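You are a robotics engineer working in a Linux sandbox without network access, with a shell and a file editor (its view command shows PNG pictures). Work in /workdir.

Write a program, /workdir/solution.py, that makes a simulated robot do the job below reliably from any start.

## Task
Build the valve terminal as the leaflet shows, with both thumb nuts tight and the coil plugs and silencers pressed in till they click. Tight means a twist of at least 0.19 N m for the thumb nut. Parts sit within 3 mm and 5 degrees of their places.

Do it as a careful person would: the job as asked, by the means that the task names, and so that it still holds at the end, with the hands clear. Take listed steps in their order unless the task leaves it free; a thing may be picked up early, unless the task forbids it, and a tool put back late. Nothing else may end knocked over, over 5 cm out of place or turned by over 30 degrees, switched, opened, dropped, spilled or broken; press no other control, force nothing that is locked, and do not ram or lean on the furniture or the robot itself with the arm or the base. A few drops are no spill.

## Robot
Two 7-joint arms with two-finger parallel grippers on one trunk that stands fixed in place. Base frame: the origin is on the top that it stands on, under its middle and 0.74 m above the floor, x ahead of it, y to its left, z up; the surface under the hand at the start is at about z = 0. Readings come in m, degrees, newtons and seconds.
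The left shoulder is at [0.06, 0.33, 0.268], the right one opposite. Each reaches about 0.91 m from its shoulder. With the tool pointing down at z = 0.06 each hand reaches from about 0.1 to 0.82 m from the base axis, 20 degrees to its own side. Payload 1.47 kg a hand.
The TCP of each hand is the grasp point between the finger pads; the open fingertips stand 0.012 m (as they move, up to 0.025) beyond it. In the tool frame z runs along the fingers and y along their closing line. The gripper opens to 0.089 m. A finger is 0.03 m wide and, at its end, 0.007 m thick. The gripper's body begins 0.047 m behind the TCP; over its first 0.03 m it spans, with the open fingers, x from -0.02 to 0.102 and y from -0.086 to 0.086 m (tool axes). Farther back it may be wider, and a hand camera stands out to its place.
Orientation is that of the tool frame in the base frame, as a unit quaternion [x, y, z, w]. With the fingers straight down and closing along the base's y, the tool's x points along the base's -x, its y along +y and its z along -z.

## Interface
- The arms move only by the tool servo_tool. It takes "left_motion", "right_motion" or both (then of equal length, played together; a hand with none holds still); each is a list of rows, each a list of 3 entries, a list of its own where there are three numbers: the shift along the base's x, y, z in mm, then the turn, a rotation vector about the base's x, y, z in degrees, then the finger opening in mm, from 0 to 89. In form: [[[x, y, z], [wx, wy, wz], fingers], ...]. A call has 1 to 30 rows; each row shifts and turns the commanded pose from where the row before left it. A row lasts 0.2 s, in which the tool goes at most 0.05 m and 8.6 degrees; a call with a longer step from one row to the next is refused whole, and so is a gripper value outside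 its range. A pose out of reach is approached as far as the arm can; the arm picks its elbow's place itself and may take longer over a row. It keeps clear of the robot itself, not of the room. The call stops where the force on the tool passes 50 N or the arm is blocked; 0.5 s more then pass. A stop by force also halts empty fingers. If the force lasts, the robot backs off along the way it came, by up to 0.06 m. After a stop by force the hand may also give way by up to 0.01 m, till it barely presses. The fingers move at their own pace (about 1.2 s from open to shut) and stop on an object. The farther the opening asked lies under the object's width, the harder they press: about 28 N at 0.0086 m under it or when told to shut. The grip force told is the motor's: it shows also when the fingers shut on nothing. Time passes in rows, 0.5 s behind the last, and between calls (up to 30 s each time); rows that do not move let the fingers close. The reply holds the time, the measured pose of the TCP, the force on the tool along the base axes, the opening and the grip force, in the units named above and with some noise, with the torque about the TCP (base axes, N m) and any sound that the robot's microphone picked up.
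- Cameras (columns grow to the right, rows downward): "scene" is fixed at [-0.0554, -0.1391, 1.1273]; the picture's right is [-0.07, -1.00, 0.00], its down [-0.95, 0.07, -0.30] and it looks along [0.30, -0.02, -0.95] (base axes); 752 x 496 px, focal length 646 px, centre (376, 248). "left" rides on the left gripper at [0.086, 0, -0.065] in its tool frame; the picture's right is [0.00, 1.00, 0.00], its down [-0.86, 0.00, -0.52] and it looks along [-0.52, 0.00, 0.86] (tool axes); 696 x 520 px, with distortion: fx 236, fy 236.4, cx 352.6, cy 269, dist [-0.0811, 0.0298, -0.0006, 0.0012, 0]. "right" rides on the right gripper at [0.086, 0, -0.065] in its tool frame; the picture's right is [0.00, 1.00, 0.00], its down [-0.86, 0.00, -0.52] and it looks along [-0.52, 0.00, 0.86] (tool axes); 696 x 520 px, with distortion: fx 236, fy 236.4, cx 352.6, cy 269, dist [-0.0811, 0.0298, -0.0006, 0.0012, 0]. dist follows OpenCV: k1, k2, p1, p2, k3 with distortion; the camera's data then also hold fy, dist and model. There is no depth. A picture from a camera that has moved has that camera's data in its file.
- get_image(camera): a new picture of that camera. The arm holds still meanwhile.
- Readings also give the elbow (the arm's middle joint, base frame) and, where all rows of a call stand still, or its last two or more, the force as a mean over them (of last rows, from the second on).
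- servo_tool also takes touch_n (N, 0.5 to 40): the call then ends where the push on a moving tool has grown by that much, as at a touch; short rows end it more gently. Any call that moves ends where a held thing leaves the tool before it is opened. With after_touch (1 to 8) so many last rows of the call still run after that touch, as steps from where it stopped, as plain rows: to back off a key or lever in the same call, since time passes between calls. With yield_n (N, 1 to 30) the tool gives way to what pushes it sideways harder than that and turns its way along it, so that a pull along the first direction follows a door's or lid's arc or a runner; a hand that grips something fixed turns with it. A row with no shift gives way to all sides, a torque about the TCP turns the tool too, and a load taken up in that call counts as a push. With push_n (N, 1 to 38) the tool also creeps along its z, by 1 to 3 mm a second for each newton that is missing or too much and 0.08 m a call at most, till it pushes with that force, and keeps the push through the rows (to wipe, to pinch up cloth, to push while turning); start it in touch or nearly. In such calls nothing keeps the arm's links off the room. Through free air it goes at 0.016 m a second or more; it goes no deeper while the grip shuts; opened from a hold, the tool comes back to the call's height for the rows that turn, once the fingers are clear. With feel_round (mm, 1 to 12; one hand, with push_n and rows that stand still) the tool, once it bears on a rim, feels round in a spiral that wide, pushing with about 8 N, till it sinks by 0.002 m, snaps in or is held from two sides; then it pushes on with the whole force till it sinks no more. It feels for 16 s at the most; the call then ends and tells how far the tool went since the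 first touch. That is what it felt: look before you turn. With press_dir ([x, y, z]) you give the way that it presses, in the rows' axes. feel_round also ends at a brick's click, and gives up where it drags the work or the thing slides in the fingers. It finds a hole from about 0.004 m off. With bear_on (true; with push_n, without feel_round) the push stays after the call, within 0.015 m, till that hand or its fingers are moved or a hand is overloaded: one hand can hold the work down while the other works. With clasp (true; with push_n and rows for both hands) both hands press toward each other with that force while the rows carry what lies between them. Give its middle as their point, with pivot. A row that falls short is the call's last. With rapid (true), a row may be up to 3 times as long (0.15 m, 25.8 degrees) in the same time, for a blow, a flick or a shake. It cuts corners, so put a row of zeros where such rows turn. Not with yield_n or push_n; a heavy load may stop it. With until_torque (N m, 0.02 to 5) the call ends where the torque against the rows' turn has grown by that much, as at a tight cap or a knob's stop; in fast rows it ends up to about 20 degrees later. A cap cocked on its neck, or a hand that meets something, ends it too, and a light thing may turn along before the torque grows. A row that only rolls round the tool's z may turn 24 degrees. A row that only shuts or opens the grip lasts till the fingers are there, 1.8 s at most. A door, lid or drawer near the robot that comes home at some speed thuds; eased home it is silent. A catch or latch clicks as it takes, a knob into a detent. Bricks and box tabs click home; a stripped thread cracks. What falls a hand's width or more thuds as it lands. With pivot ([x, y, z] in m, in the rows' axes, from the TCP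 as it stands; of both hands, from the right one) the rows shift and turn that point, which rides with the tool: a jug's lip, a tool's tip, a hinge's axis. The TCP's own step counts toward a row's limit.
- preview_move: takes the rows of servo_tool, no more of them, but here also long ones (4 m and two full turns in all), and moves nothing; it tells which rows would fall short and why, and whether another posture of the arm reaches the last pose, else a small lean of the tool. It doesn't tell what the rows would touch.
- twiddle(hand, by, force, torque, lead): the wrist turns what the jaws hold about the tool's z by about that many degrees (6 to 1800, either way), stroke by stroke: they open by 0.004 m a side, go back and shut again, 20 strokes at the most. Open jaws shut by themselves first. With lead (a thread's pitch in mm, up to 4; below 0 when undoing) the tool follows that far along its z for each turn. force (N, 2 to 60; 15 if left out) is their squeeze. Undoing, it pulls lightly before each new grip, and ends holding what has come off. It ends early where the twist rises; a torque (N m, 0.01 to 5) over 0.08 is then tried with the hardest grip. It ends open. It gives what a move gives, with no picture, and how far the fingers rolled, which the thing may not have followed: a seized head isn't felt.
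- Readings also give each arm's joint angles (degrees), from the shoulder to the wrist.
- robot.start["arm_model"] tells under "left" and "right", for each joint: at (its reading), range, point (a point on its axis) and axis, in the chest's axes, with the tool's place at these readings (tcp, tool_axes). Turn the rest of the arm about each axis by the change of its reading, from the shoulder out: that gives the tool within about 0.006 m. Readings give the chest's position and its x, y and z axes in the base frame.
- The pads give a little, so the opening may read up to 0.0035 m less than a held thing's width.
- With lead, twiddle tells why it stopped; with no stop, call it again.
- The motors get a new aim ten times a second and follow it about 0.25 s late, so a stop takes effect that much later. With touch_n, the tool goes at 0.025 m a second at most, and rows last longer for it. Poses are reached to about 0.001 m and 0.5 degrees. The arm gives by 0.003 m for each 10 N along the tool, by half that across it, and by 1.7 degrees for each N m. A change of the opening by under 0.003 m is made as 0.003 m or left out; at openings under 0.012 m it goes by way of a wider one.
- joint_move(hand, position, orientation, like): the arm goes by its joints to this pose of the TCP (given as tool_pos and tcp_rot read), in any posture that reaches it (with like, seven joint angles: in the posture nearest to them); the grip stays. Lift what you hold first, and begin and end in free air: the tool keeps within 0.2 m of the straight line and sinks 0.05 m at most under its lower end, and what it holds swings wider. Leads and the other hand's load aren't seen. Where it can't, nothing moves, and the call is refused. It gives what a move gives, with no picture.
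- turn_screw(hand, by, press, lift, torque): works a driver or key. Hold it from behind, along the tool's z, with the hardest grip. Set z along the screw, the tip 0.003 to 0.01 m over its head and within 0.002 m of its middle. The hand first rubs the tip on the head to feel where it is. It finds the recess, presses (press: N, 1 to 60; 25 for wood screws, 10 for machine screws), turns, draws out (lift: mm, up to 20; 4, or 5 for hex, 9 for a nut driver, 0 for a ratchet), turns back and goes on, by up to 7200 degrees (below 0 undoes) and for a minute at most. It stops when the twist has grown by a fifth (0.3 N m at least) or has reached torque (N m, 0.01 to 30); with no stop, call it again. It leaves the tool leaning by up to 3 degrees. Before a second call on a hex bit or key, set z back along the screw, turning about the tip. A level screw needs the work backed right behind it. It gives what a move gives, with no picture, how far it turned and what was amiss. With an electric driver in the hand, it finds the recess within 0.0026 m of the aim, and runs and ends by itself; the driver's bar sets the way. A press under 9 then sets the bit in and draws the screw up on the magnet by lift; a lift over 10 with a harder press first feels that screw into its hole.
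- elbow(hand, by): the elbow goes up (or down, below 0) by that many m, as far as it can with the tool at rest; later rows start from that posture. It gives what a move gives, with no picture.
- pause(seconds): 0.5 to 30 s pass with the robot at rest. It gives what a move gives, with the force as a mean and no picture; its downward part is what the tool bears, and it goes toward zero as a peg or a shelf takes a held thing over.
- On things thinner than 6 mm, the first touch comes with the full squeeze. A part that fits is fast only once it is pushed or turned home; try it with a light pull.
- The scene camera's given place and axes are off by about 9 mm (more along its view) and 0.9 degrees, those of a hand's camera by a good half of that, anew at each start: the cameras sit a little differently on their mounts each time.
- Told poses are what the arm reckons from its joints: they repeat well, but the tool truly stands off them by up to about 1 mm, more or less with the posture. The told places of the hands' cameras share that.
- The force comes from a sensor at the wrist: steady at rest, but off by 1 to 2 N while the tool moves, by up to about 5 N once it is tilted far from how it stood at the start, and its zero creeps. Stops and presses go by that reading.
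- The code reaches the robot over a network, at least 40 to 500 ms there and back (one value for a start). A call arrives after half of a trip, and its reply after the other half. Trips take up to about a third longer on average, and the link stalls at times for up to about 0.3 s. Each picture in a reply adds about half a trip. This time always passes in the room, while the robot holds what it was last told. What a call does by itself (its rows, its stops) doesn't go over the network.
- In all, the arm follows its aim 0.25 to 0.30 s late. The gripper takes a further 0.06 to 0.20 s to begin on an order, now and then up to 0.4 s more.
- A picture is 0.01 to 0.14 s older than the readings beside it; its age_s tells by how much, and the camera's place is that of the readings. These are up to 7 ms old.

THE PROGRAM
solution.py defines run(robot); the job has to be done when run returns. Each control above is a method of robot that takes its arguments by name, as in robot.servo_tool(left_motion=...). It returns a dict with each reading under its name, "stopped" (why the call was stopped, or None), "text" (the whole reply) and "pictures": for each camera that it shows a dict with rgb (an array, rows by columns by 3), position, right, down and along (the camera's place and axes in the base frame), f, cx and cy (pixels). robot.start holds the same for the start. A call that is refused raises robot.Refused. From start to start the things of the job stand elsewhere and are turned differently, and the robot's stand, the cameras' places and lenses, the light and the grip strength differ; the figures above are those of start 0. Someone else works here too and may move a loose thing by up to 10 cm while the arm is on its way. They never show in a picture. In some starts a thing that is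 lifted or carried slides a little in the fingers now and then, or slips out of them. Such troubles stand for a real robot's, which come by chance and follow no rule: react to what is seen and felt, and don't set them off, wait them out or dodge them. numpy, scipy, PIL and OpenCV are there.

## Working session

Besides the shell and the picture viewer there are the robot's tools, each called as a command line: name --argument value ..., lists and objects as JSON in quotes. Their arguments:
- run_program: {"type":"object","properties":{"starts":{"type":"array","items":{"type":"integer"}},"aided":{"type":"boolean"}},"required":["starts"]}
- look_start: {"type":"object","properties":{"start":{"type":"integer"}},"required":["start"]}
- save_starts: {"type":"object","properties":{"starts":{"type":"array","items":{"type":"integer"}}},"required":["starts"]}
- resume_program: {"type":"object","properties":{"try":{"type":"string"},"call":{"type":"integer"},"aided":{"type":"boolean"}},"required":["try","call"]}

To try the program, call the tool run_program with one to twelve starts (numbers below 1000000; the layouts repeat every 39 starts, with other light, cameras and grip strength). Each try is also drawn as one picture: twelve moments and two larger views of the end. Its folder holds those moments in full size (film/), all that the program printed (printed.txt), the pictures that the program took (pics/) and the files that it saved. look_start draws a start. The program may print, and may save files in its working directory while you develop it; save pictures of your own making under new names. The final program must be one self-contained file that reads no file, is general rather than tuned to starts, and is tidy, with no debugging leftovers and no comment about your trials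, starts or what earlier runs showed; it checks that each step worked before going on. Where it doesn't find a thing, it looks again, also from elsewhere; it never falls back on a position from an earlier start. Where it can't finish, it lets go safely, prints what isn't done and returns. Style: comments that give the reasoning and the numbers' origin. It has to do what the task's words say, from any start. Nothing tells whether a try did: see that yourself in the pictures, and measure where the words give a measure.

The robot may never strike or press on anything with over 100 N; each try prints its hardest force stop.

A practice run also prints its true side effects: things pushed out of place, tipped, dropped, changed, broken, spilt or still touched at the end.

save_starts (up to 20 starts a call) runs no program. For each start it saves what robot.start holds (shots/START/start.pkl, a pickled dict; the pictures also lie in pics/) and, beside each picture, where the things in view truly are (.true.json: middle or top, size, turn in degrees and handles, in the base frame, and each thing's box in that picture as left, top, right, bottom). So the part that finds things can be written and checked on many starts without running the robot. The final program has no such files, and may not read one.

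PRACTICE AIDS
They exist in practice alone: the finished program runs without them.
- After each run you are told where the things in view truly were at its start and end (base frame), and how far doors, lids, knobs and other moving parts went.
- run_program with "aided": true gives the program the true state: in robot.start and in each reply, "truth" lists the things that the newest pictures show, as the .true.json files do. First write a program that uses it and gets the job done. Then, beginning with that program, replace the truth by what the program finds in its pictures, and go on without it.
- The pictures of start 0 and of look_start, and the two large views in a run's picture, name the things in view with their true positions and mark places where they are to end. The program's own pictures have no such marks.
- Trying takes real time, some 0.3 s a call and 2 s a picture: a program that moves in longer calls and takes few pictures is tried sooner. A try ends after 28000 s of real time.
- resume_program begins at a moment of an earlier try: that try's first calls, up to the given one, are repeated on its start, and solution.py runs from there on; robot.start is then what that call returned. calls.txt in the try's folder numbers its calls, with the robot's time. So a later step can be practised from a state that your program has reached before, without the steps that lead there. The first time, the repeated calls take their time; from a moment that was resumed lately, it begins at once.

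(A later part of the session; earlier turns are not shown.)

run_program --starts '[117,119,120,122,123,124,125,126,127,131,134,136]' --aided true

```text
start 117: the program ran to its end; ended at 1898 s after 707 calls; force stops 0; side effects: none; picture: runs/030_start117/film.png
truly, at the start (base frame, m): solenoid valve middle [0.4, 0.081, 0.03], turned -77.0 degrees; solenoid valve middle [0.224, -0.057, 0.03], turned -113.0 degrees; solenoid valve middle [0.248, 0.045, 0.03], turned 156.0 degrees; solenoid valve middle [0.373, 0.223, 0.03], turned 147.0 degrees; blanking block middle [0.409, -0.141, 0.015], turned 11.0 degrees; clamp bar middle [0.16, -0.523, 0.005], turned -57.0 degrees; thumb nut middle [0.187, -0.212, 0.009], turned 8.0 degrees; thumb nut middle [0.364, -0.296, 0.009], turned 127.0 degrees; silencer middle [0.186, -0.337, 0.008], turned 114.0 degrees; silencer middle [0.319, -0.551, 0.008], turned 54.0 degrees; coil plug middle [0.412, -0.633, 0.009], turned -131.0 degrees; coil plug middle [0.387, -0.2, 0.009], turned 7.0 degrees; coil plug middle [0.328, -0.456, 0.009], turned 47.0 degrees; coil plug middle [0.332, -0.708, 0.009], turned -95.0 degrees; leaflet middle [0.572, -0.308, 0.133], turned -83.0 degrees
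truly, at the end (base frame, m): solenoid valve middle [0.3, -0.158, 0.06], turned -90.0 degrees; solenoid valve middle [0.3, -0.194, 0.06], turned -90.0 degrees; solenoid valve middle [0.3, -0.23, 0.06], turned -90.0 degrees; solenoid valve middle [0.3, -0.302, 0.059], turned -90.0 degrees; blanking block middle [0.3, -0.266, 0.045], turned -90.0 degrees; clamp bar middle [0.289, -0.23, 0.065], turned -90.0 degrees; thumb nut middle [0.288, -0.352, 0.078], turned 42.0 degrees; thumb nut middle [0.288, -0.108, 0.078], turned 54.0 degrees; silencer middle [0.318, -0.385, 0.057], turned -124.0 degrees; silencer middle [0.318, -0.075, 0.057], turned 145.0 degrees; coil plug middle [0.316, -0.158, 0.096], turned 91.0 degrees; coil plug middle [0.316, -0.194, 0.096], turned 1.0 degrees; coil plug middle [0.316, -0.23, 0.095], turned 0.0 degrees; coil plug middle [0.316, -0.302, 0.095], turned 0.0 degrees
fitting the clamp bar: the clamp bar is not between the fingers
fitting the clamp bar: the clamp bar is no longer there
real 3628 cpu 340 sim 1898 calls 707 pics 117 fitted 14

start 119: the program ran to its end; ended at 1748 s after 723 calls; force stops 0; side effects: none; picture: runs/030_start119/film.png
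truly, at the start (base frame, m): solenoid valve middle [0.256, 0.549, 0.03], turned 166.0 degrees; solenoid valve middle [0.23, 0.259, 0.03], turned -152.0 degrees; solenoid valve middle [0.336, 0.418, 0.03], turned -169.0 degrees; solenoid valve middle [0.374, 0.152, 0.03], turned 118.0 degrees; blanking block middle [0.398, 0.445, 0.015], turned -15.0 degrees; clamp bar middle [0.228, 0.06, 0.005], turned -95.0 degrees; thumb nut middle [0.334, -0.217, 0.009], turned -83.0 degrees; thumb nut middle [0.169, -0.023, 0.009], turned 47.0 degrees; silencer middle [0.136, -0.08, 0.008], turned 139.0 degrees; silencer middle [0.178, -0.22, 0.008], turned 54.0 degrees; coil plug middle [0.17, 0.15, 0.009], turned -20.0 degrees; coil plug middle [0.273, -0.213, 0.009], turned -163.0 degrees; coil plug middle [0.274, -0.154, 0.009], turned 110.0 degrees; coil plug middle [0.381, -0.09, 0.009], turned -110.0 degrees; silencer holder middle [0.395, -0.22, 0.009], turned -90.0 degrees; leaflet middle [0.559, 0.151, 0.133], turned -95.0 degrees
truly, at the end (base frame, m): solenoid valve middle [0.3, 0.142, 0.06], turned -90.0 degrees; solenoid valve middle [0.3, 0.106, 0.06], turned -90.0 degrees; solenoid valve middle [0.3, 0.07, 0.06], turned -90.0 degrees; solenoid valve middle [0.3, -0.002, 0.06], turned -90.0 degrees; blanking block middle [0.3, 0.034, 0.045], turned 90.0 degrees; clamp bar middle [0.289, 0.069, 0.065], turned -90.0 degrees; thumb nut middle [0.288, -0.052, 0.078], turned 36.0 degrees; thumb nut middle [0.288, 0.192, 0.078], turned -2.0 degrees; silencer middle [0.318, -0.085, 0.057], turned -12.0 degrees; silencer middle [0.318, 0.225, 0.057], turned 91.0 degrees; coil plug middle [0.316, 0.107, 0.096], turned 180.0 degrees; coil plug middle [0.316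, -0.002, 0.095], turned -2.0 degrees; coil plug middle [0.316, 0.07, 0.096], turned 2.0 degrees; coil plug middle [0.316, 0.142, 0.096], turned -180.0 degrees
fitting the white valve in station 1: the arm was stopped on its way
fitting the blue valve in station 2: the blue valve lies otherwise than it seemed
fitting the blanking block in station 4: the arm was stopped on its way
real 3638 cpu 400 sim 1748 calls 723 pics 127 fitted 14

start 120: the program ran to its end; ended at 1770 s after 727 calls; force stops 0; side effects: none; picture: runs/030_start120/film.png
truly, at the start (base frame, m): solenoid valve middle [0.301, 0.279, 0.03], turned 109.0 degrees; solenoid valve middle [0.296, 0.441, 0.03], turned -89.0 degrees; solenoid valve middle [0.093, 0.171, 0.03], turned -2.0 degrees; solenoid valve middle [0.302, 0.371, 0.03], turned -76.0 degrees; blanking block middle [0.207, 0.401, 0.015], turned -155.0 degrees; clamp bar middle [0.239, 0.142, 0.005], turned -91.0 degrees; thumb nut middle [0.104, -0.001, 0.009], turned 83.0 degrees; thumb nut middle [0.227, -0.025, 0.009], turned -75.0 degrees; silencer middle [0.163, 0.147, 0.008], turned 101.0 degrees; silencer middle [0.352, -0.418, 0.008], turned -99.0 degrees; coil plug middle [0.216, -0.259, 0.009], turned 53.0 degrees; coil plug middle [0.39, -0.123, 0.009], turned -68.0 degrees; coil plug middle [0.098, -0.057, 0.009], turned 63.0 degrees; coil plug middle [0.157, -0.247, 0.009], turned 121.0 degrees; silencer holder middle [0.395, -0.22, 0.009], turned -90.0 degrees; leaflet middle [0.566, 0.068, 0.133], turned -82.0 degrees
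truly, at the end (base frame, m): solenoid valve middle [0.3, 0.142, 0.06], turned -90.0 degrees; solenoid valve middle [0.3, -0.002, 0.06], turned -90.0 degrees; solenoid valve middle [0.3, 0.07, 0.06], turned -90.0 degrees; solenoid valve middle [0.3, 0.106, 0.06], turned -90.0 degrees; blanking block middle [0.3, 0.034, 0.045], turned -90.0 degrees; clamp bar middle [0.288, 0.069, 0.065], turned 90.0 degrees; thumb nut middle [0.288, -0.052, 0.078], turned -124.0 degrees; thumb nut middle [0.288, 0.192, 0.078], turned -179.0 degrees; silencer middle [0.318, 0.225, 0.057], turned 96.0 degrees; silencer middle [0.318, -0.085, 0.057], turned -7.0 degrees; coil plug middle [0.316, 0.106, 0.096], turned -91.0 degrees; coil plug middle [0.316, 0.142, 0.096], turned 180.0 degrees; coil plug middle [0.316, -0.002, 0.095], turned -179.0 degrees; coil plug middle [0.316, 0.07, 0.095], turned 180.0 degrees
real 3483 cpu 349 sim 1770 calls 727 pics 119 fitted 14

start 122: the program ran to its end; ended at 1503 s after 569 calls; force stops 0; side effects: none; picture: runs/030_start122/film.png
truly, at the start (base frame, m): solenoid valve middle [0.171, -0.101, 0.03], turned 130.0 degrees; solenoid valve middle [0.249, 0.074, 0.03], turned -6.0 degrees; solenoid valve middle [0.066, -0.088, 0.03], turned -15.0 degrees; solenoid valve middle [0.32, 0.007, 0.03], turned -11.0 degrees; blanking block middle [0.088, 0.129, 0.015], turned -178.0 degrees; clamp bar middle [0.362, -0.178, 0.005], turned 93.0 degrees; thumb nut middle [0.346, -0.671, 0.009], turned -161.0 degrees; thumb nut middle [0.097, -0.252, 0.009], turned 39.0 degrees; silencer middle [0.568, -0.496, 0.008], turned -11.0 degrees; silencer middle [0.393, -0.383, 0.008], turned -47.0 degrees; coil plug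 middle [0.07, -0.587, 0.009], turned 122.0 degrees; coil plug middle [0.319, -0.473, 0.009], turned -17.0 degrees; coil plug middle [0.197, -0.724, 0.009], turned -176.0 degrees; coil plug middle [0.189, -0.381, 0.009], turned -8.0 degrees; leaflet middle [0.576, -0.223, 0.133], turned -83.0 degrees
truly, at the end (base frame, m): solenoid valve middle [0.3, -0.158, 0.06], turned -90.0 degrees; solenoid valve middle [0.3, -0.194, 0.06], turned -90.0 degrees; solenoid valve middle [0.3, -0.23, 0.06], turned -90.0 degrees; solenoid valve middle [0.3, -0.302, 0.06], turned -89.0 degrees; blanking block middle [0.3, -0.266, 0.045], turned -90.0 degrees; clamp bar middle [0.288, -0.23, 0.067], turned 90.0 degrees; thumb nut middle [0.288, -0.108, 0.078], turned -132.0 degrees; thumb nut middle [0.091, -0.26, 0.009], turned 39.0 degrees; silencer middle [0.568, -0.496, 0.008], turned -11.0 degrees; silencer middle [0.393, -0.383, 0.008], turned -47.0 degrees; coil plug middle [0.07, -0.587, 0.009], turned 122.0 degrees; coil plug middle [0.319, -0.473, 0.009], turned -17.0 degrees; coil plug middle [0.197, -0.724, 0.009], turned -176.0 degrees; coil plug middle [0.189, -0.381, 0.009], turned -8.0 degrees
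making room: the clamp bar lies otherwise than it seemed
fitting the blue valve in station 2: the arm was stopped on its way
fitting the blanking block in station 4: the hand did not get through (stopped in row 2 (left hand): the force on the tool changed by as much as was asked)
fitting the right thumb nut: the hand did not get through (out of reach)
fitting the right thumb nut: the hand did not get through (stopped in row 1 (right hand): the arm was blocked (forearm on something outside))
fitting the right thumb nut: the robot refuses the way
fitting the right thumb nut: no free way for the arm
fitting the right thumb nut: the hand did not get through (out of reach)
fitting the right thumb nut: the hand did not get through (out of reach)
fitting the right thumb nut: the hand did not get through (out of reach)
fitting the right thumb nut: no free way for the arm
fitting the right thumb nut: no free way for the arm
fitting the right thumb nut: the hand did not get through (out of reach)
Stopped: fitting the right thumb nut does not succeed. Not done: fitting the right thumb nut, running down the right thumb nut, tightening the right thumb nut, tightening the left thumb nut, retightening the right thumb nut, fitting the coil plug in station 1, pressing in the coil plug in station 1, fitting the coil plug in station 2, pressing in the coil plug in station 2, fitting the coil plug in station 3, pressing in the coil plug in station 3, fitting the coil plug in station 5, pressing in the coil plug in station 5, fitting the left silencer, pressing in the left silencer, fitting the right silencer, pressing in the right silencer.
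real 3056 cpu 594 sim 1503 calls 569 pics 107 fitted 7

start 123: the program ran to its end; ended at 2097 s after 853 calls; force stops 0; side effects: none; picture: runs/030_start123/film.png
truly, at the start (base frame, m): solenoid valve middle [0.304, 0.582, 0.03], turned -164.0 degrees; solenoid valve middle [0.265, 0.401, 0.03], turned -139.0 degrees; solenoid valve middle [0.422, 0.46, 0.03], turned -101.0 degrees; blanking block middle [0.154, 0.148, 0.015], turned 86.0 degrees; clamp bar middle [0.332, 0.174, 0.005], turned 80.0 degrees; thumb nut middle [0.329, -0.127, 0.009], turned -144.0 degrees; thumb nut middle [0.19, -0.218, 0.009], turned -33.0 degrees; silencer middle [0.289, -0.173, 0.008], turned -67.0 degrees; silencer middle [0.225, -0.35, 0.008], turned -96.0 degrees; coil plug middle [0.46, -0.364, 0.009], turned 76.0 degrees; coil plug middle [0.144, 0.03, 0.009], turned 175.0 degrees; coil plug middle [0.313, 0.006, 0.009], turned 133.0 degrees; coil plug middle [0.096, 0.069, 0.009], turned -35.0 degrees; leaflet middle [0.511, 0.078, 0.133], turned -100.0 degrees; silencer holder middle [0.345, -0.22, 0.009], turned -90.0 degrees
truly, at the end (base frame, m): solenoid valve middle [0.25, 0.07, 0.06], turned -90.0 degrees; solenoid valve middle [0.25, 0.106, 0.06], turned -90.0 degrees; solenoid valve middle [0.25, 0.142, 0.059], turned -90.0 degrees; solenoid valve middle [0.25, -0.002, 0.06], turned -90.0 degrees; blanking block middle [0.25, 0.034, 0.045], turned 90.0 degrees; clamp bar middle [0.238, 0.07, 0.065], turned -90.0 degrees; thumb nut middle [0.238, 0.192, 0.078], turned -30.0 degrees; thumb nut middle [0.238, -0.052, 0.079], turned 46.0 degrees; silencer middle [0.268, 0.225, 0.057], turned -1.0 degrees; silencer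 middle [0.268, -0.085, 0.057], turned -41.0 degrees; coil plug middle [0.266, -0.002, 0.095], turned 0.0 degrees; coil plug middle [0.266, 0.07, 0.096], turned 0.0 degrees; coil plug middle [0.266, 0.107, 0.096], turned 0.0 degrees; coil plug middle [0.266, 0.142, 0.095], turned 2.0 degrees
fitting the coil plug in station 1: the arm was stopped on its way
real 3810 cpu 321 sim 2097 calls 853 pics 133 fitted 14

start 124: the program ran to its end; ended at 1951 s after 770 calls; force stops 1, the hardest at 50 N; side effects: none; picture: runs/030_start124/film.png
truly, at the start (base frame, m): solenoid valve middle [0.312, 0.357, 0.03], turned -15.0 degrees; solenoid valve middle [0.115, 0.428, 0.03], turned 67.0 degrees; solenoid valve middle [0.282, 0.568, 0.03], turned 60.0 degrees; solenoid valve middle [0.229, 0.295, 0.03], turned -38.0 degrees; blanking block middle [0.458, 0.552, 0.015], turned -172.0 degrees; clamp bar middle [0.154, 0.192, 0.005], turned 94.0 degrees; thumb nut middle [0.376, 0.011, 0.009], turned 155.0 degrees; thumb nut middle [0.208, -0.083, 0.009], turned -10.0 degrees; silencer middle [0.212, -0.164, 0.008], turned -69.0 degrees; silencer middle [0.497, -0.356, 0.008], turned -95.0 degrees; coil plug middle [0.154, -0.221, 0.009], turned 88.0 degrees; coil plug middle [0.082, 0.101, 0.009], turned 87.0 degrees; coil plug middle [0.208, 0.048, 0.009], turned -171.0 degrees; coil plug middle [0.225, -0.035, 0.009], turned 140.0 degrees; silencer holder middle [0.395, -0.17, 0.009], turned -90.0 degrees; leaflet middle [0.572, 0.081, 0.133], turned -90.0 degrees
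truly, at the end (base frame, m): solenoid valve middle [0.3, 0.12, 0.06], turned -90.0 degrees; solenoid valve middle [0.3, 0.048, 0.06], turned -89.0 degrees; solenoid valve middle [0.3, 0.192, 0.06], turned -90.0 degrees; solenoid valve middle [0.3, 0.156, 0.06], turned -90.0 degrees; blanking block middle [0.3, 0.084, 0.045], turned 90.0 degrees; clamp bar middle [0.288, 0.121, 0.065], turned 90.0 degrees; thumb nut middle [0.288, 0.242, 0.078], turned -145.0 degrees; thumb nut middle [0.288, -0.002, 0.078], turned -111.0 degrees; silencer middle [0.318, 0.275, 0.057], turned -3.0 degrees; silencer middle [0.318, -0.035, 0.057], turned 75.0 degrees; coil plug middle [0.316, 0.156, 0.096], turned 0.0 degrees; coil plug middle [0.316, 0.048, 0.095], turned -179.0 degrees; coil plug middle [0.316, 0.12, 0.095], turned 1.0 degrees; coil plug middle [0.316, 0.192, 0.096], turned 0.0 degrees
fitting the white valve in station 3: the hand did not get through (stopped in row 4 (left hand): the held thing left the tool)
fitting the right silencer: the arm was stopped on its way
fitting the right silencer: the hand did not get through (stopped in row 4 (left hand): the held thing left the tool)
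real 3771 cpu 373 sim 1951 calls 770 pics 126 fitted 14

start 125: the program ran to its end; ended at 1803 s after 789 calls; force stops 0; side effects: none; picture: runs/030_start125/film.png
truly, at the start (base frame, m): solenoid valve middle [0.382, 0.032, 0.03], turned -117.0 degrees; solenoid valve middle [0.404, 0.146, 0.03], turned -102.0 degrees; blanking block middle [0.298, 0.312, 0.015], turned 126.0 degrees; clamp bar middle [0.105, -0.18, 0.005], turned -152.0 degrees; thumb nut middle [0.202, -0.373, 0.009], turned 110.0 degrees; thumb nut middle [0.258, -0.378, 0.009], turned 33.0 degrees; silencer middle [0.396, -0.083, 0.008], turned 26.0 degrees; silencer middle [0.405, -0.251, 0.008], turned 114.0 degrees; coil plug middle [0.489, -0.467, 0.009], turned -168.0 degrees; coil plug middle [0.428, -0.553, 0.009], turned 86.0 degrees; coil plug middle [0.395, -0.156, 0.009], turned -89.0 degrees; coil plug middle [0.351, -0.577, 0.009], turned -94.0 degrees; leaflet middle [0.552, -0.137, 0.133], turned -87.0 degrees; silencer holder middle [0.395, -0.42, 0.009], turned -90.0 degrees
truly, at the end (base frame, m): solenoid valve middle [0.3, -0.058, 0.06], turned -90.0 degrees; solenoid valve middle [0.3, -0.202, 0.06], turned -90.0 degrees; solenoid valve middle [0.3, -0.13, 0.06], turned -90.0 degrees; solenoid valve middle [0.3, -0.094, 0.06], turned -90.0 degrees; blanking block middle [0.3, -0.166, 0.045], turned -90.0 degrees; clamp bar middle [0.287, -0.131, 0.065], turned 90.0 degrees; thumb nut middle [0.288, -0.252, 0.078], turned 9.0 degrees; thumb nut middle [0.288, -0.008, 0.078], turned -79.0 degrees; silencer middle [0.318, 0.025, 0.057], turned -4.0 degrees; silencer middle [0.318, -0.285, 0.057], turned 177.0 degrees; coil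 plug middle [0.316, -0.094, 0.096], turned 1.0 degrees; coil plug middle [0.316, -0.058, 0.095], turned 0.0 degrees; coil plug middle [0.316, -0.13, 0.095], turned -1.0 degrees; coil plug middle [0.316, -0.202, 0.095], turned -90.0 degrees
fitting the right silencer: the silencer is not between the fingers
real 3389 cpu 342 sim 1803 calls 789 pics 126 fitted 14

start 126: the program ran to its end; ended at 2105 s after 839 calls; force stops 0; side effects: none; picture: runs/030_start126/film.png
truly, at the start (base frame, m): solenoid valve middle [0.418, 0.255, 0.03], turned 9.0 degrees; solenoid valve middle [0.438, 0.415, 0.03], turned 177.0 degrees; solenoid valve middle [0.341, 0.504, 0.03], turned 29.0 degrees; solenoid valve middle [0.259, 0.336, 0.03], turned 140.0 degrees; blanking block middle [0.334, 0.315, 0.015], turned 101.0 degrees; clamp bar middle [0.216, 0.133, 0.005], turned -103.0 degrees; thumb nut middle [0.391, 0.042, 0.009], turned 81.0 degrees; thumb nut middle [0.46, -0.227, 0.009], turned 114.0 degrees; silencer middle [0.215, -0.145, 0.008], turned -26.0 degrees; silencer middle [0.271, -0.413, 0.008], turned -111.0 degrees; coil plug middle [0.334, -0.16, 0.009], turned -77.0 degrees; coil plug middle [0.308, -0.214, 0.009], turned -17.0 degrees; coil plug middle [0.454, -0.32, 0.009], turned 164.0 degrees; coil plug middle [0.055, -0.165, 0.009], turned -161.0 degrees; leaflet middle [0.566, 0.098, 0.133], turned -93.0 degrees; silencer holder middle [0.395, -0.22, 0.009], turned -90.0 degrees
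truly, at the end (base frame, m): solenoid valve middle [0.3, 0.142, 0.06], turned -90.0 degrees; solenoid valve middle [0.3, 0.106, 0.06], turned -90.0 degrees; solenoid valve middle [0.3, 0.07, 0.06], turned -90.0 degrees; solenoid valve middle [0.3, -0.002, 0.06], turned -89.0 degrees; blanking block middle [0.3, 0.034, 0.045], turned -90.0 degrees; clamp bar middle [0.287, 0.07, 0.065], turned -90.0 degrees; thumb nut middle [0.288, 0.192, 0.078], turned 81.0 degrees; thumb nut middle [0.288, -0.052, 0.078], turned 87.0 degrees; silencer middle [0.318, 0.225, 0.057], turned -25.0 degrees; silencer middle [0.318, -0.085, 0.057], turned -116.0 degrees; coil plug middle [0.316, 0.07, 0.095], turned -180.0 degrees; coil plug middle [0.316, 0.142, 0.095], turned 180.0 degrees; coil plug middle [0.316, 0.106, 0.095], turned -92.0 degrees; coil plug middle [0.316, -0.002, 0.095], turned -179.0 degrees
fitting the white valve in station 1: the arm was stopped on its way
fitting the blue valve in station 2: the hand did not get through (stopped in row 4 (left hand): the held thing left the tool)
fitting the blanking block in station 4: the arm was stopped on its way
fitting the blanking block in station 4: the hand did not get through (stopped in row 3 (left hand): the held thing left the tool)
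fitting the coil plug in station 5: the robot refuses the way
real 4020 cpu 413 sim 2105 calls 839 pics 141 fitted 14

start 127: the program ran to its end; ended at 1756 s after 733 calls; force stops 0; side effects: none; picture: runs/030_start127/film.png
truly, at the start (base frame, m): solenoid valve middle [0.391, 0.22, 0.03], turned 163.0 degrees; solenoid valve middle [0.191, 0.373, 0.03], turned -93.0 degrees; solenoid valve middle [0.407, 0.417, 0.03], turned 43.0 degrees; solenoid valve middle [0.202, 0.434, 0.03], turned 31.0 degrees; blanking block middle [0.261, 0.495, 0.015], turned -103.0 degrees; clamp bar middle [0.156, 0.153, 0.005], turned 87.0 degrees; thumb nut middle [0.345, -0.087, 0.009], turned -30.0 degrees; thumb nut middle [0.25, -0.242, 0.009], turned 102.0 degrees; silencer middle [0.093, -0.14, 0.008], turned -155.0 degrees; silencer middle [0.415, 0.112, 0.008], turned 62.0 degrees; coil plug middle [0.174, -0.091, 0.009], turned -49.0 degrees; coil plug middle [0.297, -0.113, 0.009], turned 76.0 degrees; coil plug middle [0.325, -0.177, 0.009], turned -67.0 degrees; coil plug middle [0.081, -0.073, 0.009], turned -87.0 degrees; silencer holder middle [0.395, -0.17, 0.009], turned -90.0 degrees; leaflet middle [0.578, 0.097, 0.133], turned -92.0 degrees
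truly, at the end (base frame, m): solenoid valve middle [0.3, 0.192, 0.06], turned -90.0 degrees; solenoid valve middle [0.3, 0.156, 0.06], turned -90.0 degrees; solenoid valve middle [0.3, 0.12, 0.06], turned -90.0 degrees; solenoid valve middle [0.3, 0.048, 0.06], turned -90.0 degrees; blanking block middle [0.3, 0.084, 0.045], turned 90.0 degrees; clamp bar middle [0.288, 0.121, 0.065], turned 90.0 degrees; thumb nut middle [0.288, 0.242, 0.078], turned -64.0 degrees; thumb nut middle [0.288, -0.002, 0.078], turned -76.0 degrees; silencer middle [0.318, -0.035, 0.057], turned -164.0 degrees; silencer middle [0.318, 0.275, 0.057], turned 114.0 degrees; coil plug middle [0.316, 0.156, 0.095], turned -90.0 degrees; coil plug middle [0.316, 0.12, 0.095], turned -1.0 degrees; coil plug middle [0.316, 0.192, 0.096], turned 0.0 degrees; coil plug middle [0.316, 0.048, 0.095], turned -93.0 degrees
fitting the coil plug in station 5: the arm was stopped on its way
fitting the left silencer: the hand did not get through (stopped in row 4 (left hand): the held thing left the tool)
real 3456 cpu 323 sim 1756 calls 733 pics 126 fitted 14

start 131: the program ran to its end; ended at 1846 s after 785 calls; force stops 0; side effects: none; picture: runs/030_start131/film.png
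truly, at the start (base frame, m): solenoid valve middle [0.086, 0.149, 0.03], turned 85.0 degrees; solenoid valve middle [0.164, 0.132, 0.03], turned -22.0 degrees; solenoid valve middle [0.403, 0.429, 0.03], turned -22.0 degrees; solenoid valve middle [0.336, 0.305, 0.03], turned -124.0 degrees; blanking block middle [0.51, 0.393, 0.015], turned 7.0 degrees; clamp bar middle [0.233, 0.066, 0.005], turned -95.0 degrees; thumb nut middle [0.363, -0.034, 0.009], turned 52.0 degrees; thumb nut middle [0.159, 0.046, 0.009], turned 36.0 degrees; silencer middle [0.066, -0.206, 0.008], turned -108.0 degrees; silencer middle [0.207, -0.304, 0.008], turned -122.0 degrees; coil plug middle [0.165, -0.068, 0.009], turned 124.0 degrees; coil plug middle [0.277, -0.245, 0.009], turned -125.0 degrees; coil plug middle [0.198, -0.15, 0.009], turned -174.0 degrees; coil plug middle [0.245, -0.156, 0.009], turned 23.0 degrees; silencer holder middle [0.395, -0.22, 0.009], turned -90.0 degrees; leaflet middle [0.563, 0.014, 0.133], turned -93.0 degrees
truly, at the end (base frame, m): solenoid valve middle [0.3, 0.07, 0.06], turned -90.0 degrees; solenoid valve middle [0.3, -0.002, 0.06], turned -90.0 degrees; solenoid valve middle [0.3, 0.142, 0.06], turned -91.0 degrees; solenoid valve middle [0.3, 0.106, 0.06], turned -90.0 degrees; blanking block middle [0.3, 0.034, 0.045], turned -90.0 degrees; clamp bar middle [0.289, 0.07, 0.065], turned -90.0 degrees; thumb nut middle [0.288, -0.052, 0.078], turned -172.0 degrees; thumb nut middle [0.288, 0.192, 0.078], turned 147.0 degrees; silencer middle [0.318, 0.225, 0.057], turned 106.0 degrees; silencer middle [0.318, -0.085, 0.057], turned 30.0 degrees; coil plug middle [0.316, 0.106, 0.096], turned 0.0 degrees; coil plug middle [0.316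, -0.002, 0.095], turned -1.0 degrees; coil plug middle [0.316, 0.07, 0.095], turned 1.0 degrees; coil plug middle [0.316, 0.142, 0.096], turned 179.0 degrees
fitting the blue valve in station 2: the hand did not get through (stopped in row 4 (right hand): the held thing left the tool)
fitting the clamp bar: the clamp bar lies otherwise than it seemed
fitting the clamp bar: the hand did not get through (stopped in row 1 (left hand): the held thing left the tool)
fitting the coil plug in station 5: the arm was stopped on its way
real 3531 cpu 361 sim 1846 calls 785 pics 136 fitted 14

start 134: the program ran to its end; ended at 2208 s after 877 calls; force stops 0; side effects: none; picture: runs/030_start134/film.png
truly, at the start (base frame, m): solenoid valve middle [0.437, 0.531, 0.03], turned -153.0 degrees; solenoid valve middle [0.201, 0.202, 0.03], turned -92.0 degrees; solenoid valve middle [0.316, 0.292, 0.03], turned 106.0 degrees; solenoid valve middle [0.173, 0.276, 0.03], turned -85.0 degrees; blanking block middle [0.37, 0.43, 0.015], turned -173.0 degrees; clamp bar middle [0.178, -0.003, 0.005], turned -111.0 degrees; thumb nut middle [0.18, -0.17, 0.009], turned 35.0 degrees; thumb nut middle [0.291, -0.435, 0.009], turned 26.0 degrees; silencer middle [0.379, -0.021, 0.008], turned 118.0 degrees; silencer middle [0.295, -0.233, 0.008], turned 133.0 degrees; coil plug middle [0.084, -0.226, 0.009], turned -24.0 degrees; coil plug middle [0.389, -0.131, 0.009], turned 74.0 degrees; coil plug middle [0.287, -0.157, 0.009], turned -11.0 degrees; coil plug middle [0.162, -0.373, 0.009], turned -113.0 degrees; leaflet middle [0.566, 0.154, 0.133], turned -99.0 degrees; silencer holder middle [0.395, -0.22, 0.009], turned -90.0 degrees
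truly, at the end (base frame, m): solenoid valve middle [0.3, 0.07, 0.06], turned -90.0 degrees; solenoid valve middle [0.3, 0.106, 0.06], turned -90.0 degrees; solenoid valve middle [0.3, 0.142, 0.06], turned -90.0 degrees; solenoid valve middle [0.3, -0.002, 0.059], turned -90.0 degrees; blanking block middle [0.3, 0.034, 0.045], turned -90.0 degrees; clamp bar middle [0.289, 0.07, 0.065], turned -90.0 degrees; thumb nut middle [0.288, 0.192, 0.078], turned 67.0 degrees; thumb nut middle [0.288, -0.052, 0.078], turned -45.0 degrees; silencer middle [0.318, -0.085, 0.057], turned 103.0 degrees; silencer middle [0.318, 0.225, 0.057], turned -14.0 degrees; coil plug middle [0.316, 0.07, 0.095], turned 179.0 degrees; coil plug middle [0.316, 0.106, 0.096], turned -1.0 degrees; coil plug middle [0.316, 0.142, 0.096], turned 179.0 degrees; coil plug middle [0.316, -0.002, 0.095], turned 180.0 degrees
fitting the right thumb nut: the thumb nut is not between the fingers
fitting the right thumb nut: the arm was stopped on its way
pressing in the coil plug in station 3: the coil plug is not seen on its place
fitting the coil plug in station 5: the robot refuses the way
real 4073 cpu 378 sim 2208 calls 877 pics 139 fitted 14

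start 136: the program ran to its end; ended at 1909 s after 844 calls; force stops 0; side effects: none; picture: runs/030_start136/film.png
truly, at the start (base frame, m): solenoid valve middle [0.402, 0.07, 0.03], turned 118.0 degrees; solenoid valve middle [0.223, 0.47, 0.03], turned 118.0 degrees; solenoid valve middle [0.419, 0.411, 0.03], turned 132.0 degrees; solenoid valve middle [0.324, 0.284, 0.03], turned -82.0 degrees; blanking block middle [0.438, 0.299, 0.015], turned -150.0 degrees; clamp bar middle [0.181, 0.092, 0.005], turned -89.0 degrees; thumb nut middle [0.254, -0.299, 0.009], turned -171.0 degrees; thumb nut middle [0.045, -0.149, 0.009], turned 39.0 degrees; silencer middle [-0.001, -0.081, 0.008], turned -128.0 degrees; silencer middle [0.398, -0.044, 0.008], turned -104.0 degrees; coil plug middle [0.134, -0.065, 0.009], turned -67.0 degrees; coil plug middle [0.332, -0.133, 0.009], turned 120.0 degrees; coil plug middle [0.142, -0.116, 0.009], turned -19.0 degrees; coil plug middle [0.307, -0.3, 0.009], turned 173.0 degrees; leaflet middle [0.552, 0.006, 0.133], turned -88.0 degrees; silencer holder middle [0.395, -0.22, 0.009], turned -90.0 degrees
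truly, at the end (base frame, m): solenoid valve middle [0.3, 0.07, 0.06], turned -90.0 degrees; solenoid valve middle [0.3, -0.002, 0.059], turned -90.0 degrees; solenoid valve middle [0.3, 0.142, 0.06], turned -90.0 degrees; solenoid valve middle [0.3, 0.106, 0.06], turned -90.0 degrees; blanking block middle [0.3, 0.034, 0.045], turned 90.0 degrees; clamp bar middle [0.289, 0.07, 0.065], turned -90.0 degrees; thumb nut middle [0.288, 0.192, 0.078], turned -49.0 degrees; thumb nut middle [0.288, -0.052, 0.078], turned -148.0 degrees; silencer middle [0.318, -0.085, 0.057], turned -120.0 degrees; silencer middle [0.318, 0.225, 0.057], turned 20.0 degrees; coil plug middle [0.316, 0.07, 0.095], turned 1.0 degrees; coil plug middle [0.316, 0.106, 0.096], turned 2.0 degrees; coil plug middle [0.316, 0.142, 0.096], turned -180.0 degrees; coil plug middle [0.316, -0.002, 0.095], turned -1.0 degrees
fitting the right thumb nut: the hand did not get through (stopped in row 3 (left hand): the held thing left the tool)
fitting the right thumb nut: the thumb nut lies otherwise than it seemed
fitting the right silencer: the hand did not get through (stopped in row 1 (right hand): the held thing left the tool)
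real 3679 cpu 381 sim 1909 calls 844 pics 140 fitted 14
```

```bash
cd /workdir; L=runs/030_start122/log.txt; n=$(grep -n "DONE running down the left" $L | cut -d: -f1); tail -n +$n $L | grep -vE "obs [0-9]+ things" | sed -E "s/ T \[[^]]*\]//; s/right hand out of reach, approached as far as the arm can/OOR/; s/left hand out of reach, approached as far as the arm can/OOR/" | cut -c1-260 | head -130
```

```text
DONE running down the left thumb nut 994s
PICK thumb nut [  96. -252.    9.] right STAGE to [319.  70.   0.] cost 20 52 4 real 2156
  #406 1018s servo r  [ 288.  -108.   123.5] F [-1.5  0.3  0.3] w 44.4 q [  1 -29  44 156  28  48 137] dR    
  #407 1019s joint r  [ 259.6 -120.9  136.6] F [-1.6  0.2  0.4] w 44.4 q [  4 -38  45 158  28  56 115] dR    dq 0.5
  #408 1022s joint r  [ 171.8 -175.8  117.1] F [-1.4  0.3  0.5] w 44.4 q [  7 -52  52 163  32  76  37] dR    dq 0.3
  #409 1024s joint r  [ 102.6 -240.6  105.4] F [-1.8  0.3  0.4] w 44.4 q [ 12 -65  58 169  35  94 -37] dR    dq 2.5
  #410 PIC 081_r by look_again
  #411 1027s servo r  [ 103.5 -239.9  105.1] F [-1.6  0.3  0.5] w 44.4 q [ 12 -65  58 169  35  94 -37] dR    
  #412 1028s servo r {'touch_n': 8} [ 103.5 -239.7  101.9] F [-1.7  0.2  0.5] w 44.4 q [ 11 -64  58 169  36  93 -37] dR   {'OOR': "row 1 (row 1: the arm would meet the robot's body; short by 0.022 m and 0.0 degrees)"} 
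SAY fitting the right thumb nut: the hand did not get through (out of reach)
  #413 PIC 082_r by recover
AGAIN fitting the right thumb nut 1028s
INSPECTED thumb nut [  96.73 -251.88    8.6 ]
AGAIN fitting the right thumb nut 1028s
PICK thumb nut [  97. -252.    9.] right STAGE to [319.  70.   0.] cost 20 77 3 real 2222
  #414 1054s joint r  [  97.7 -230.   164.7] F [-1.6  0.2  0.3] w 44.4 q [ 43 -60  30 166  14  94 -16] dR    dq 1.0
  #415 1055s joint r  [ 118.8 -227.   200.5] F [-1.6  0.2  0.5] w 44.4 q [ 71 -58   5 163  -5  96   3] dR    dq 1.8
  #416 1056s joint r  [ 122.6 -230.1  166.7] F [-1.4  0.1  0.8] w 44.4 q [ 98 -60 -23 166 -20  95  14] dR    dq 3.8
  #417 1058s joint r  [  96.7 -237.8  105.2] F [-1.4  0.4  0.7] w 44.4 q [128 -61 -53 170 -35  94  26] dR    dq 4.5
  #418 PIC 083_r by look_again
  #419 1060s servo r  [  96.9 -237.7  105.3] F [-1.5  0.3  0.7] w 44.4 q [127 -61 -53 170 -35  94  26] dR    
  #420 1062s servo r {'touch_n': 8} [  98.6 -239.2  105.5] F [-1.8  0.2  0.4] w 44.4 q [ 152 -110  -72  164  -50  132   63] dR  stopped in row 1 (right hand): the arm was blocked (forearm on somethi {'the right forearm leant on something, up to 43 N': '', 'sto
SAY fitting the right thumb nut: the hand did not get through (stopped in row 1 (right hand): the arm was blocked (forearm on something outside))
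  #421 PIC 084_r by recover
AGAIN fitting the right thumb nut 1062s
INSPECTED thumb nut [  96.67 -251.98    8.6 ]
AGAIN fitting the right thumb nut 1062s
PICK thumb nut [  97. -252.    9.] right STAGE to [319.  70.   0.] cost 20 23 11 real 2286
  #422 1087s joint r  [ 191.5 -265.1  180.9] F [-1.4  0.5  0.7] w 44.4 q [123 -80 -46 160 -42 123  31] dR   {'stops so far': 1} dq 5.6
  #423 1088s joint r  [ 206.1 -291.4  259.6] F [-1.4  0.3  0.4] w 44.4 q [100 -58 -21 155 -34 121   7] dR   {'stops so far': 1} dq 4.7
  #424 1090s joint r  [ 186.8 -273.4  283.3] F [-1.2  0.2  0.8] w 44.4 q [ 78 -34   2 149 -27 119 -17] dR   {'stops so far': 1} dq 2.7
  #425 1091s joint r  [ 165.7 -242.9  234.5] F [-1.2  0.1  0.7] w 44.4 q [ 57  -8  23 144 -20 115 -41] dR   {'stops so far': 1} dq 0.5
  #426 1093s joint r  [ 115.  -223.3  164.2] F [-1.3  0.5  0.2] w 44.4 q [ 33  18  47 139 -12 111 -67] dR   {'stops so far': 1} dq 0.4
  #427 1094s joint r  [ 112.9 -248.3  121.9] F [-1.6  0.2  0.8] w 44.4 q [   1   30   67  145  -18  103 -106] dR   {'stops so far': 1} dq 0.3
   REFUSED joint_move it found no way there; nothing moved [ -30.   42.   86.  151.  -23.   95. -146.]
   REFUSED joint_move it found no way there; nothing moved [ -15.   33.   85.  145.  -16.  109. -126.]
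  #430 1096s joint r  [  97.8 -205.3  157.2] F [-1.6  0.1  0.6] w 44.4 q [  -8   36   87  141  -17  108 -102] dR   {'stops so far': 1} dq 1.4
  #431 1098s joint r  [ 104.9 -224.5  139.9] F [-1.8  0.4  0.7] w 44.4 q [ -18   40   87  145  -19  105 -121] dR   {'stops so far': 1} dq 1.9
   REFUSED joint_move it found no way there; nothing moved [ -30.   42.   86.  151.  -23.   95. -146.]
  #433 1099s joint r  [ 103.8 -227.9  172. ] F [-1.7  0.4  0.4] w 44.4 q [ -29   35   94  144  -12  108 -127] dR   {'stops so far': 1} dq 3.2
   REFUSED joint_move it found no way there; nothing moved [ -35.   41.   95.  150.  -20.   99. -142.]
SAY fitting the right thumb nut: the robot refuses the way
  #435 PIC 085_r by recover
AGAIN fitting the right thumb nut 1099s
PICK thumb nut [  97. -252.    9.] right STAGE to [319.  70.   0.] cost 20 30 12 real 2365
   REFUSED joint_move it found no way there; nothing moved [ -10.   47.   87.  151.  -31.  101. -147.]
  #437 1126s joint r  [  98.4 -221.6  190.2] F [-1.6  0.3  0.3] w 44.4 q [ -23   36   98  143  -12  112 -127] dR   {'stops so far': 1} dq 3.4
  #438 1127s joint r  [ 102.8 -216.1  182.2] F [-1.7 -0.1  0.5] w 44.4 q [ -11   42   93  141  -18  115 -139] dR   {'stops so far': 1} dq 2.8
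   REFUSED joint_move it found no way there; nothing moved [ -10.   47.   87.  151.  -31.  101. -147.]
SAY fitting the right thumb nut: no free way for the arm
  #440 PIC 086_r by recover
AGAIN fitting the right thumb nut 1127s
PICK thumb nut [  97. -252.    9.] right STAGE to [319.  70.   0.] cost 20 97 3 real 2430
  #441 1160s servo r  [ 102.4 -216.2  182.5] F [-1.7  0.4  0.6] w 36.3 q [ -11   42   93  141  -18  115 -139] dR   {'stops so far': 1} 
  #442 1164s joint r  [ 117.5 -236.4  152.2] F [-1.6  0.3  1.2] w 36.3 q [  18   38   59  138  -18  116 -122] dR   {'stops so far': 1} dq 0.9
  #443 1166s joint r  [ 155.7 -246.2  151.2] F [-1.6  0.4  0.6] w 36.3 q [  48   32   22  134  -18  117 -108] dR   {'stops so far': 1} dq 1.2
  #444 1167s joint r  [ 196.8 -239.2  181.7] F [-1.8  0.5  0.4] w 36.3 q [ 73  26  -9 131 -19 118 -91] dR   {'stops so far': 1} dq 3.0
  #445 1169s joint r  [ 223.8 -224.5  231.9] F [-1.7  0.4  0.5] w 36.3 q [101  20 -42 128 -19 120 -74] dR   {'stops so far': 1} dq 4.7
  #446 1170s joint r  [ 159.9 -266.2  180.5] F [-1.4  0.4  0.8] w 36.3 q [123  27 -76 140   2 109 -53] dR   {'stops so far': 1} dq 3.9
  #447 1172s joint r  [ 139.8 -248.1  135.3] F [-1.7  0.2  0.6] w 36.3 q [ 143   42 -108  153   25  101  -38] dR   {'stops so far': 1} dq 1.2
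  #448 1173s joint r  [ 131.6 -234.5  119.6] F [-1.6  0.5  0.5] w 36.3 q [ 150   57 -110  157   36  102  -36] dR   {'stops so far': 1} dq 0.5
  #449 1174s joint r  [ 137.1 -216.5  104.6] F [-1.8  0.3  0.6] w 36.3 q [ 158   71 -112  162   46  104  -35] dR   {'stops so far': 1} dq 0.3
  #450 PIC 087_r by look_again
  #451 1178s servo r  [ 137.1 -216.6  104.6] F [-1.7  0.5  0.5] w 44.4 q [ 157   71 -112  162   46  104  -35] dR   {'stops so far': 1} 
  #452 1179s servo r  [ 137.  -215.5  104.5] F [-1.6  0.3  0.7] w 44.4 q [ 159   71 -112  161   46  103  -36] dR   {'stops so far': 1} 
  #453 1182s servo r {'touch_n': 8} [ 118.  -234.9   72. ] F [-1.6  0.5  0.8] w 44.4 q [ 164   72 -107  168   52  100  -36] dR   {'OOR': "row 3 (row 3: the arm would meet the robot's body; short by 0.021 m and 0.0 degrees)", 'stops so far': 1} 
SAY fitting the right thumb nut: the hand did not get through (out of reach)
  #454 1183s servo r  [ 118.3 -235.1   96.4] F [-1.7  0.6  0.4] w 44.4 q [ 164   74 -114  167   46  104  -36] dR   {'stops so far': 1} 
  #455 1184s servo r {'touch_n': 10} [ 118.1 -234.9  102.2] F [-1.6  0.4  0.3] w 44.4 q [ 164   74 -115  166   45  105  -36] dR   {'stops so far': 1} 
  #456 PIC 088_r by recover
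AGAIN fitting the right thumb nut 1184s
INSPECTED thumb nut [  96.85 -251.77    8.6 ]
AGAIN fitting the right thumb nut 1184s
PICK thumb nut [  97. -252.    9.] right STAGE to [319.  70.   0.] cost 20 36 12 real 2515
  #457 1216s joint r  [ 122.3 -226.1  137.9] F [-1.4  0.7  0.4] w 44.4 q [ 152   48 -104  151   27  104  -62] dR   {'stops so far': 1} dq 0.5
  #458 1217s joint r  [ 179.4 -188.7  174.8] F [-1.4  0.5  0.3] w 44.4 q [140  23 -93 135  10 103 -89] dR   {'stops so far': 1} dq 0.8
  #459 1218s joint r  [ 280.4 -149.9  227.2] F [-1.6  0.2  0.5] w 44.4 q [ 123   -2  -78  120   -6  102 -116] dR   {'stops so far': 1} dq 5.6
  #460 1220s joint r  [ 258.7 -178.2  201.3] F [-1.4  0.4  0.6] w 44.4 q [  90    4  -45  124   -7  103 -118] dR   {'stops so far': 1} dq 4.3
  #461 1222s joint r  [ 222.9 -212.2  155.3] F [-1.4  0.5  0.5] w 44.4 q [  57   14  -13  128   -5  105 -123] dR   {'stops so far': 1} dq 2.3
  #462 1223s joint r  [ 170.1 -231.2  130.2] F [-1.6  0.4  0.4] w 44.4 q [  26   23   17  132   -4  106 -128] dR   {'stops so far': 1} dq 1.4
  #463 1224s joint r  [ 128.2 -222.4  148.3] F [-1.5  0.4  0.3] w 44.4 q [ -11   32   53  136   -3  108 -132] dR   {'stops so far': 1} dq 0.6
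  #464 1226s joint r  [ 139.7 -214.   101.2] F [-1.6  0.4  0.5] w 44.4 q [ -43   40   81  146  -16   91 -144] dR   {'stops so far': 1} dq 1.5
  #465 PIC 089_r by look_again
  #466 1228s servo r  [ 121.2 -231.8  101.1] F [-1.4  0.5  0.5] w 44.4 q [ -48   39   86  151  -17   90 -144] dR   {'OOR': "row 2 (row 2: the arm would meet the robot's body; short by 0.014 m and 1.0 degrees)", 'stops so far': 1} 
SAY fitting the right thumb nut: the hand did not get through (out of reach)
  #467 PIC 090_r by recover
AGAIN fitting the right thumb nut 1228s
INSPECTED thumb nut [  97.15 -251.32    8.6 ]
AGAIN fitting the right thumb nut 1228s
PICK thumb nut [  97. -251.    9.] right STAGE to [319.  70.   0.] cost 20 67 12 real 2594
  #468 1251s servo r  [ 121.4 -231.7  101.1] F [-1.3  0.7  0.5] w 31.7 q [ -48   39   86  151  -17   90 -144] dR   {'stops so far': 1} 
  #469 1252s joint r  [ 154.1 -248.4  101.4] F [-1.7  0.5  0.6] w 31.7 q [ -69   38   85  151  -14   88 -144] dR   {'stops so far': 1} dq 2.2
  #470 PIC 091_r by look_again
  #471 1254s servo r  [ 154.3 -248.3  101.3] F [-1.5  0.4  0.4] w 31.7 q [ -68   38   85  150  -14   88 -144] dR   {'stops so far': 1} 
  #472 1256s servo r {'touch_n': 8} [ 141.  -248.1   85.1] F [-1.3  0.6  0.3] w 31.7 q [ -66   38   82  153  -16   84 -143] dR   {'OOR': "row 2 (row 2: the arm would meet the robot's body; short by 0.021 m and 0.0 degrees)", 'stops so far': 1} 
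SAY fitting the right thumb nut: the hand did not get through (out of reach)
  #473 1258s servo r  [ 140.7 -248.3  110. ] F [-1.4  0.4  0.1] w 31.7 q [ -72   61   88  151  -25   96 -125] dR   {'stops so far': 1} 
  #474 1259s servo r {'touch_n': 10} [ 140.7 -248.3  109.8] F [-1.5  0.4  0.2] w 31.7 q [ -72   61   88  151  -25   96 -125] dR   {'stops so far': 1} 
  #475 PIC 092_r by recover
AGAIN fitting the right thumb nut 1259s
INSPECTED thumb nut [  97.07 -251.74    8.6 ]
AGAIN fitting the right thumb nut 1259s
DRAG thumb nut [  97. -252.    9.] left way [14. 69.  0.] tool z [-0.35 -0.61 -0.71] cost 22
   REFUSED joint_move it found no way there; nothing moved [ -75.   39.   73.  145.  -21.  102. -110.]
  #477 1275s joint r  [ 150.3 -260.1  186.6] F [-1.7  0.6  0.2] w 31.7 q [ -72   53   93  144  -11  109 -113] dR   {'stops so far': 1} dq 2.2
  #478 1277s joint r  [ 227.3 -355.1  144. ] F [-1.4  0.5  0.4] w 31.7 q [-75  26  63 133  -7 104 -75] dR   {'stops so far': 1} dq 1.2
  #479 1279s joint r  [ 242.3 -541.   204.8] F [-1.4  0.6  0.1] w 31.7 q [-77   0  31 122  -3  98 -38] dR   {'stops so far': 1} dq 0.3
  #480 1280s joint r  [ 118.2 -662.6  404.1] F [-1.3  0.6  0. ] w 31.7 q [-77 -25  -2 112  -1  93   1] dR   {'stops so far': 1} dq 2.9
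  #481 1283s servo l  [118.5 663.3 404.5] F [-0.6  0.   1. ] w 0.0 q [-77 -25  -2 112  -1  93   1] dR   {'stops so far': 1} 
  #482 1285s joint l  [251.8 634.  387.7] F [-0.6 -0.2  1. ] w 0.0 q [-59 -22  -4 113   8  89  -4] dR   {'stops so far': 1} dq 0.3
  #483 1287s joint l  [474.  445.7 341.3] F [-0.8  0.2  1.1] w 0.0 q [-24 -14  -5 118  27  75 -10] dR   {'stops so far': 1} dq 0.7
  #484 1289s joint l  [522.6 159.7 295. ] F [-0.6  0.1  0.8] w 0.0 q [ 12  -6  -7 122  46  61 -16] dR   {'stops so far': 1} dq 0.6
  #485 1291s joint l  [389.  -90.5 226.8] F [-0.6  0.1  0.6] w 0.0 q [ 29   2  11 127  64  46 -21] dR   {'stops so far': 1} dq 19.7
  #486 1293s joint l  [ 145.3 -196.9  135.2] F [-0.7 -0.3  0.8] w 0.0 q [ 80   9  -6 131  83  31 -27] dR   {'stops so far': 1} dq 3.8
  #487 PIC 093_l by look_again
  #488 1299s servo l {'touch_n': 8} [ 104.7 -237.    65.4] F [-0.7 -0.2  1. ] w 0.0 q [ 83  24  -1 123  99  27 -39] dR   {'stops so far': 1} 
  #489 1300s servo l {'touch_n': 8} [ 105.2 -236.8   45.2] F [-0.6  0.   0.9] w 0.0 q [ 84  27  -3 122 103  28 -43] dR   {'stops so far': 1} 
  #490 1302s servo l {'touch_n': 3} [ 105.1 -237.3   37.7] F [-0.8 -0.1  1.3] w 0.0 q [ 84  28  -3 121 104  28 -44] dR  stopped in row 8 (left hand): the force on the tool changed by as much {'stops so far': 1} 
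  #491 1304s servo l {'push_n': np.float64(5.9)} [ 105.2 -237.3   37.6] F [-0.7  0.4  6. ] w 0.0 q [ 84  28  -3 121 104  28 -45] dR   {'stops so far': 1} 
  #492 1305s servo l {'touch_n': 15, 'push_n': np.float64(5.9)} [ 106.7 -226.2   34.5] F [-0.8 -0.4  0.8] w 0.0 q [ 83  27  -3 123 105  29 -46] dR   {'stops so far': 1} 
  #493 1306s servo l {'touch_n': 15, 'push_n': np.float64(5.9)} [ 109.8 -217.    28.3] F [-0.6 -0.3  1. ] w 0.0 q [ 83  27  -3 124 106  29 -48] dR   {'stops so far': 1} 
  #494 1308s servo l  [ 109.1 -216.7   53.3] F [-0.7 -0.1  0.9] w 0.0 q [ 83  23  -3 126 102  28 -44] dR   {'stops so far': 1} 
  #495 1311s servo l {'touch_n': 10} [ 135.  -191.1   98.5] F [-0.7 -0.3  0.9] w 0.0 q [ 80  13  -4 132  92  30 -36] dR   {'stops so far': 1} 
  #496 PIC 094_l by drag
   truth after [('mb nut', array([-0.1,  3.7,  1.4]), 33.0, 38)]
AGAIN fitting the right thumb nut 1311s
INSPECTED thumb nut [  97.53 -247.92   11.  ]
AGAIN fitting the right thumb nut 1311s
DRAG thumb nut [  98. -248.   11.] left way [39. 58.  0.] tool z [-0.35 -0.61 -0.71] cost 28
  #497 1319s joint l  [ 143.9 -196.9  140. ] F [-0.8 -0.1  0.8] w 0.0 q [ 79   9  -5 131  82  31 -26] dR   {'stops so far': 1} dq 4.9
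```

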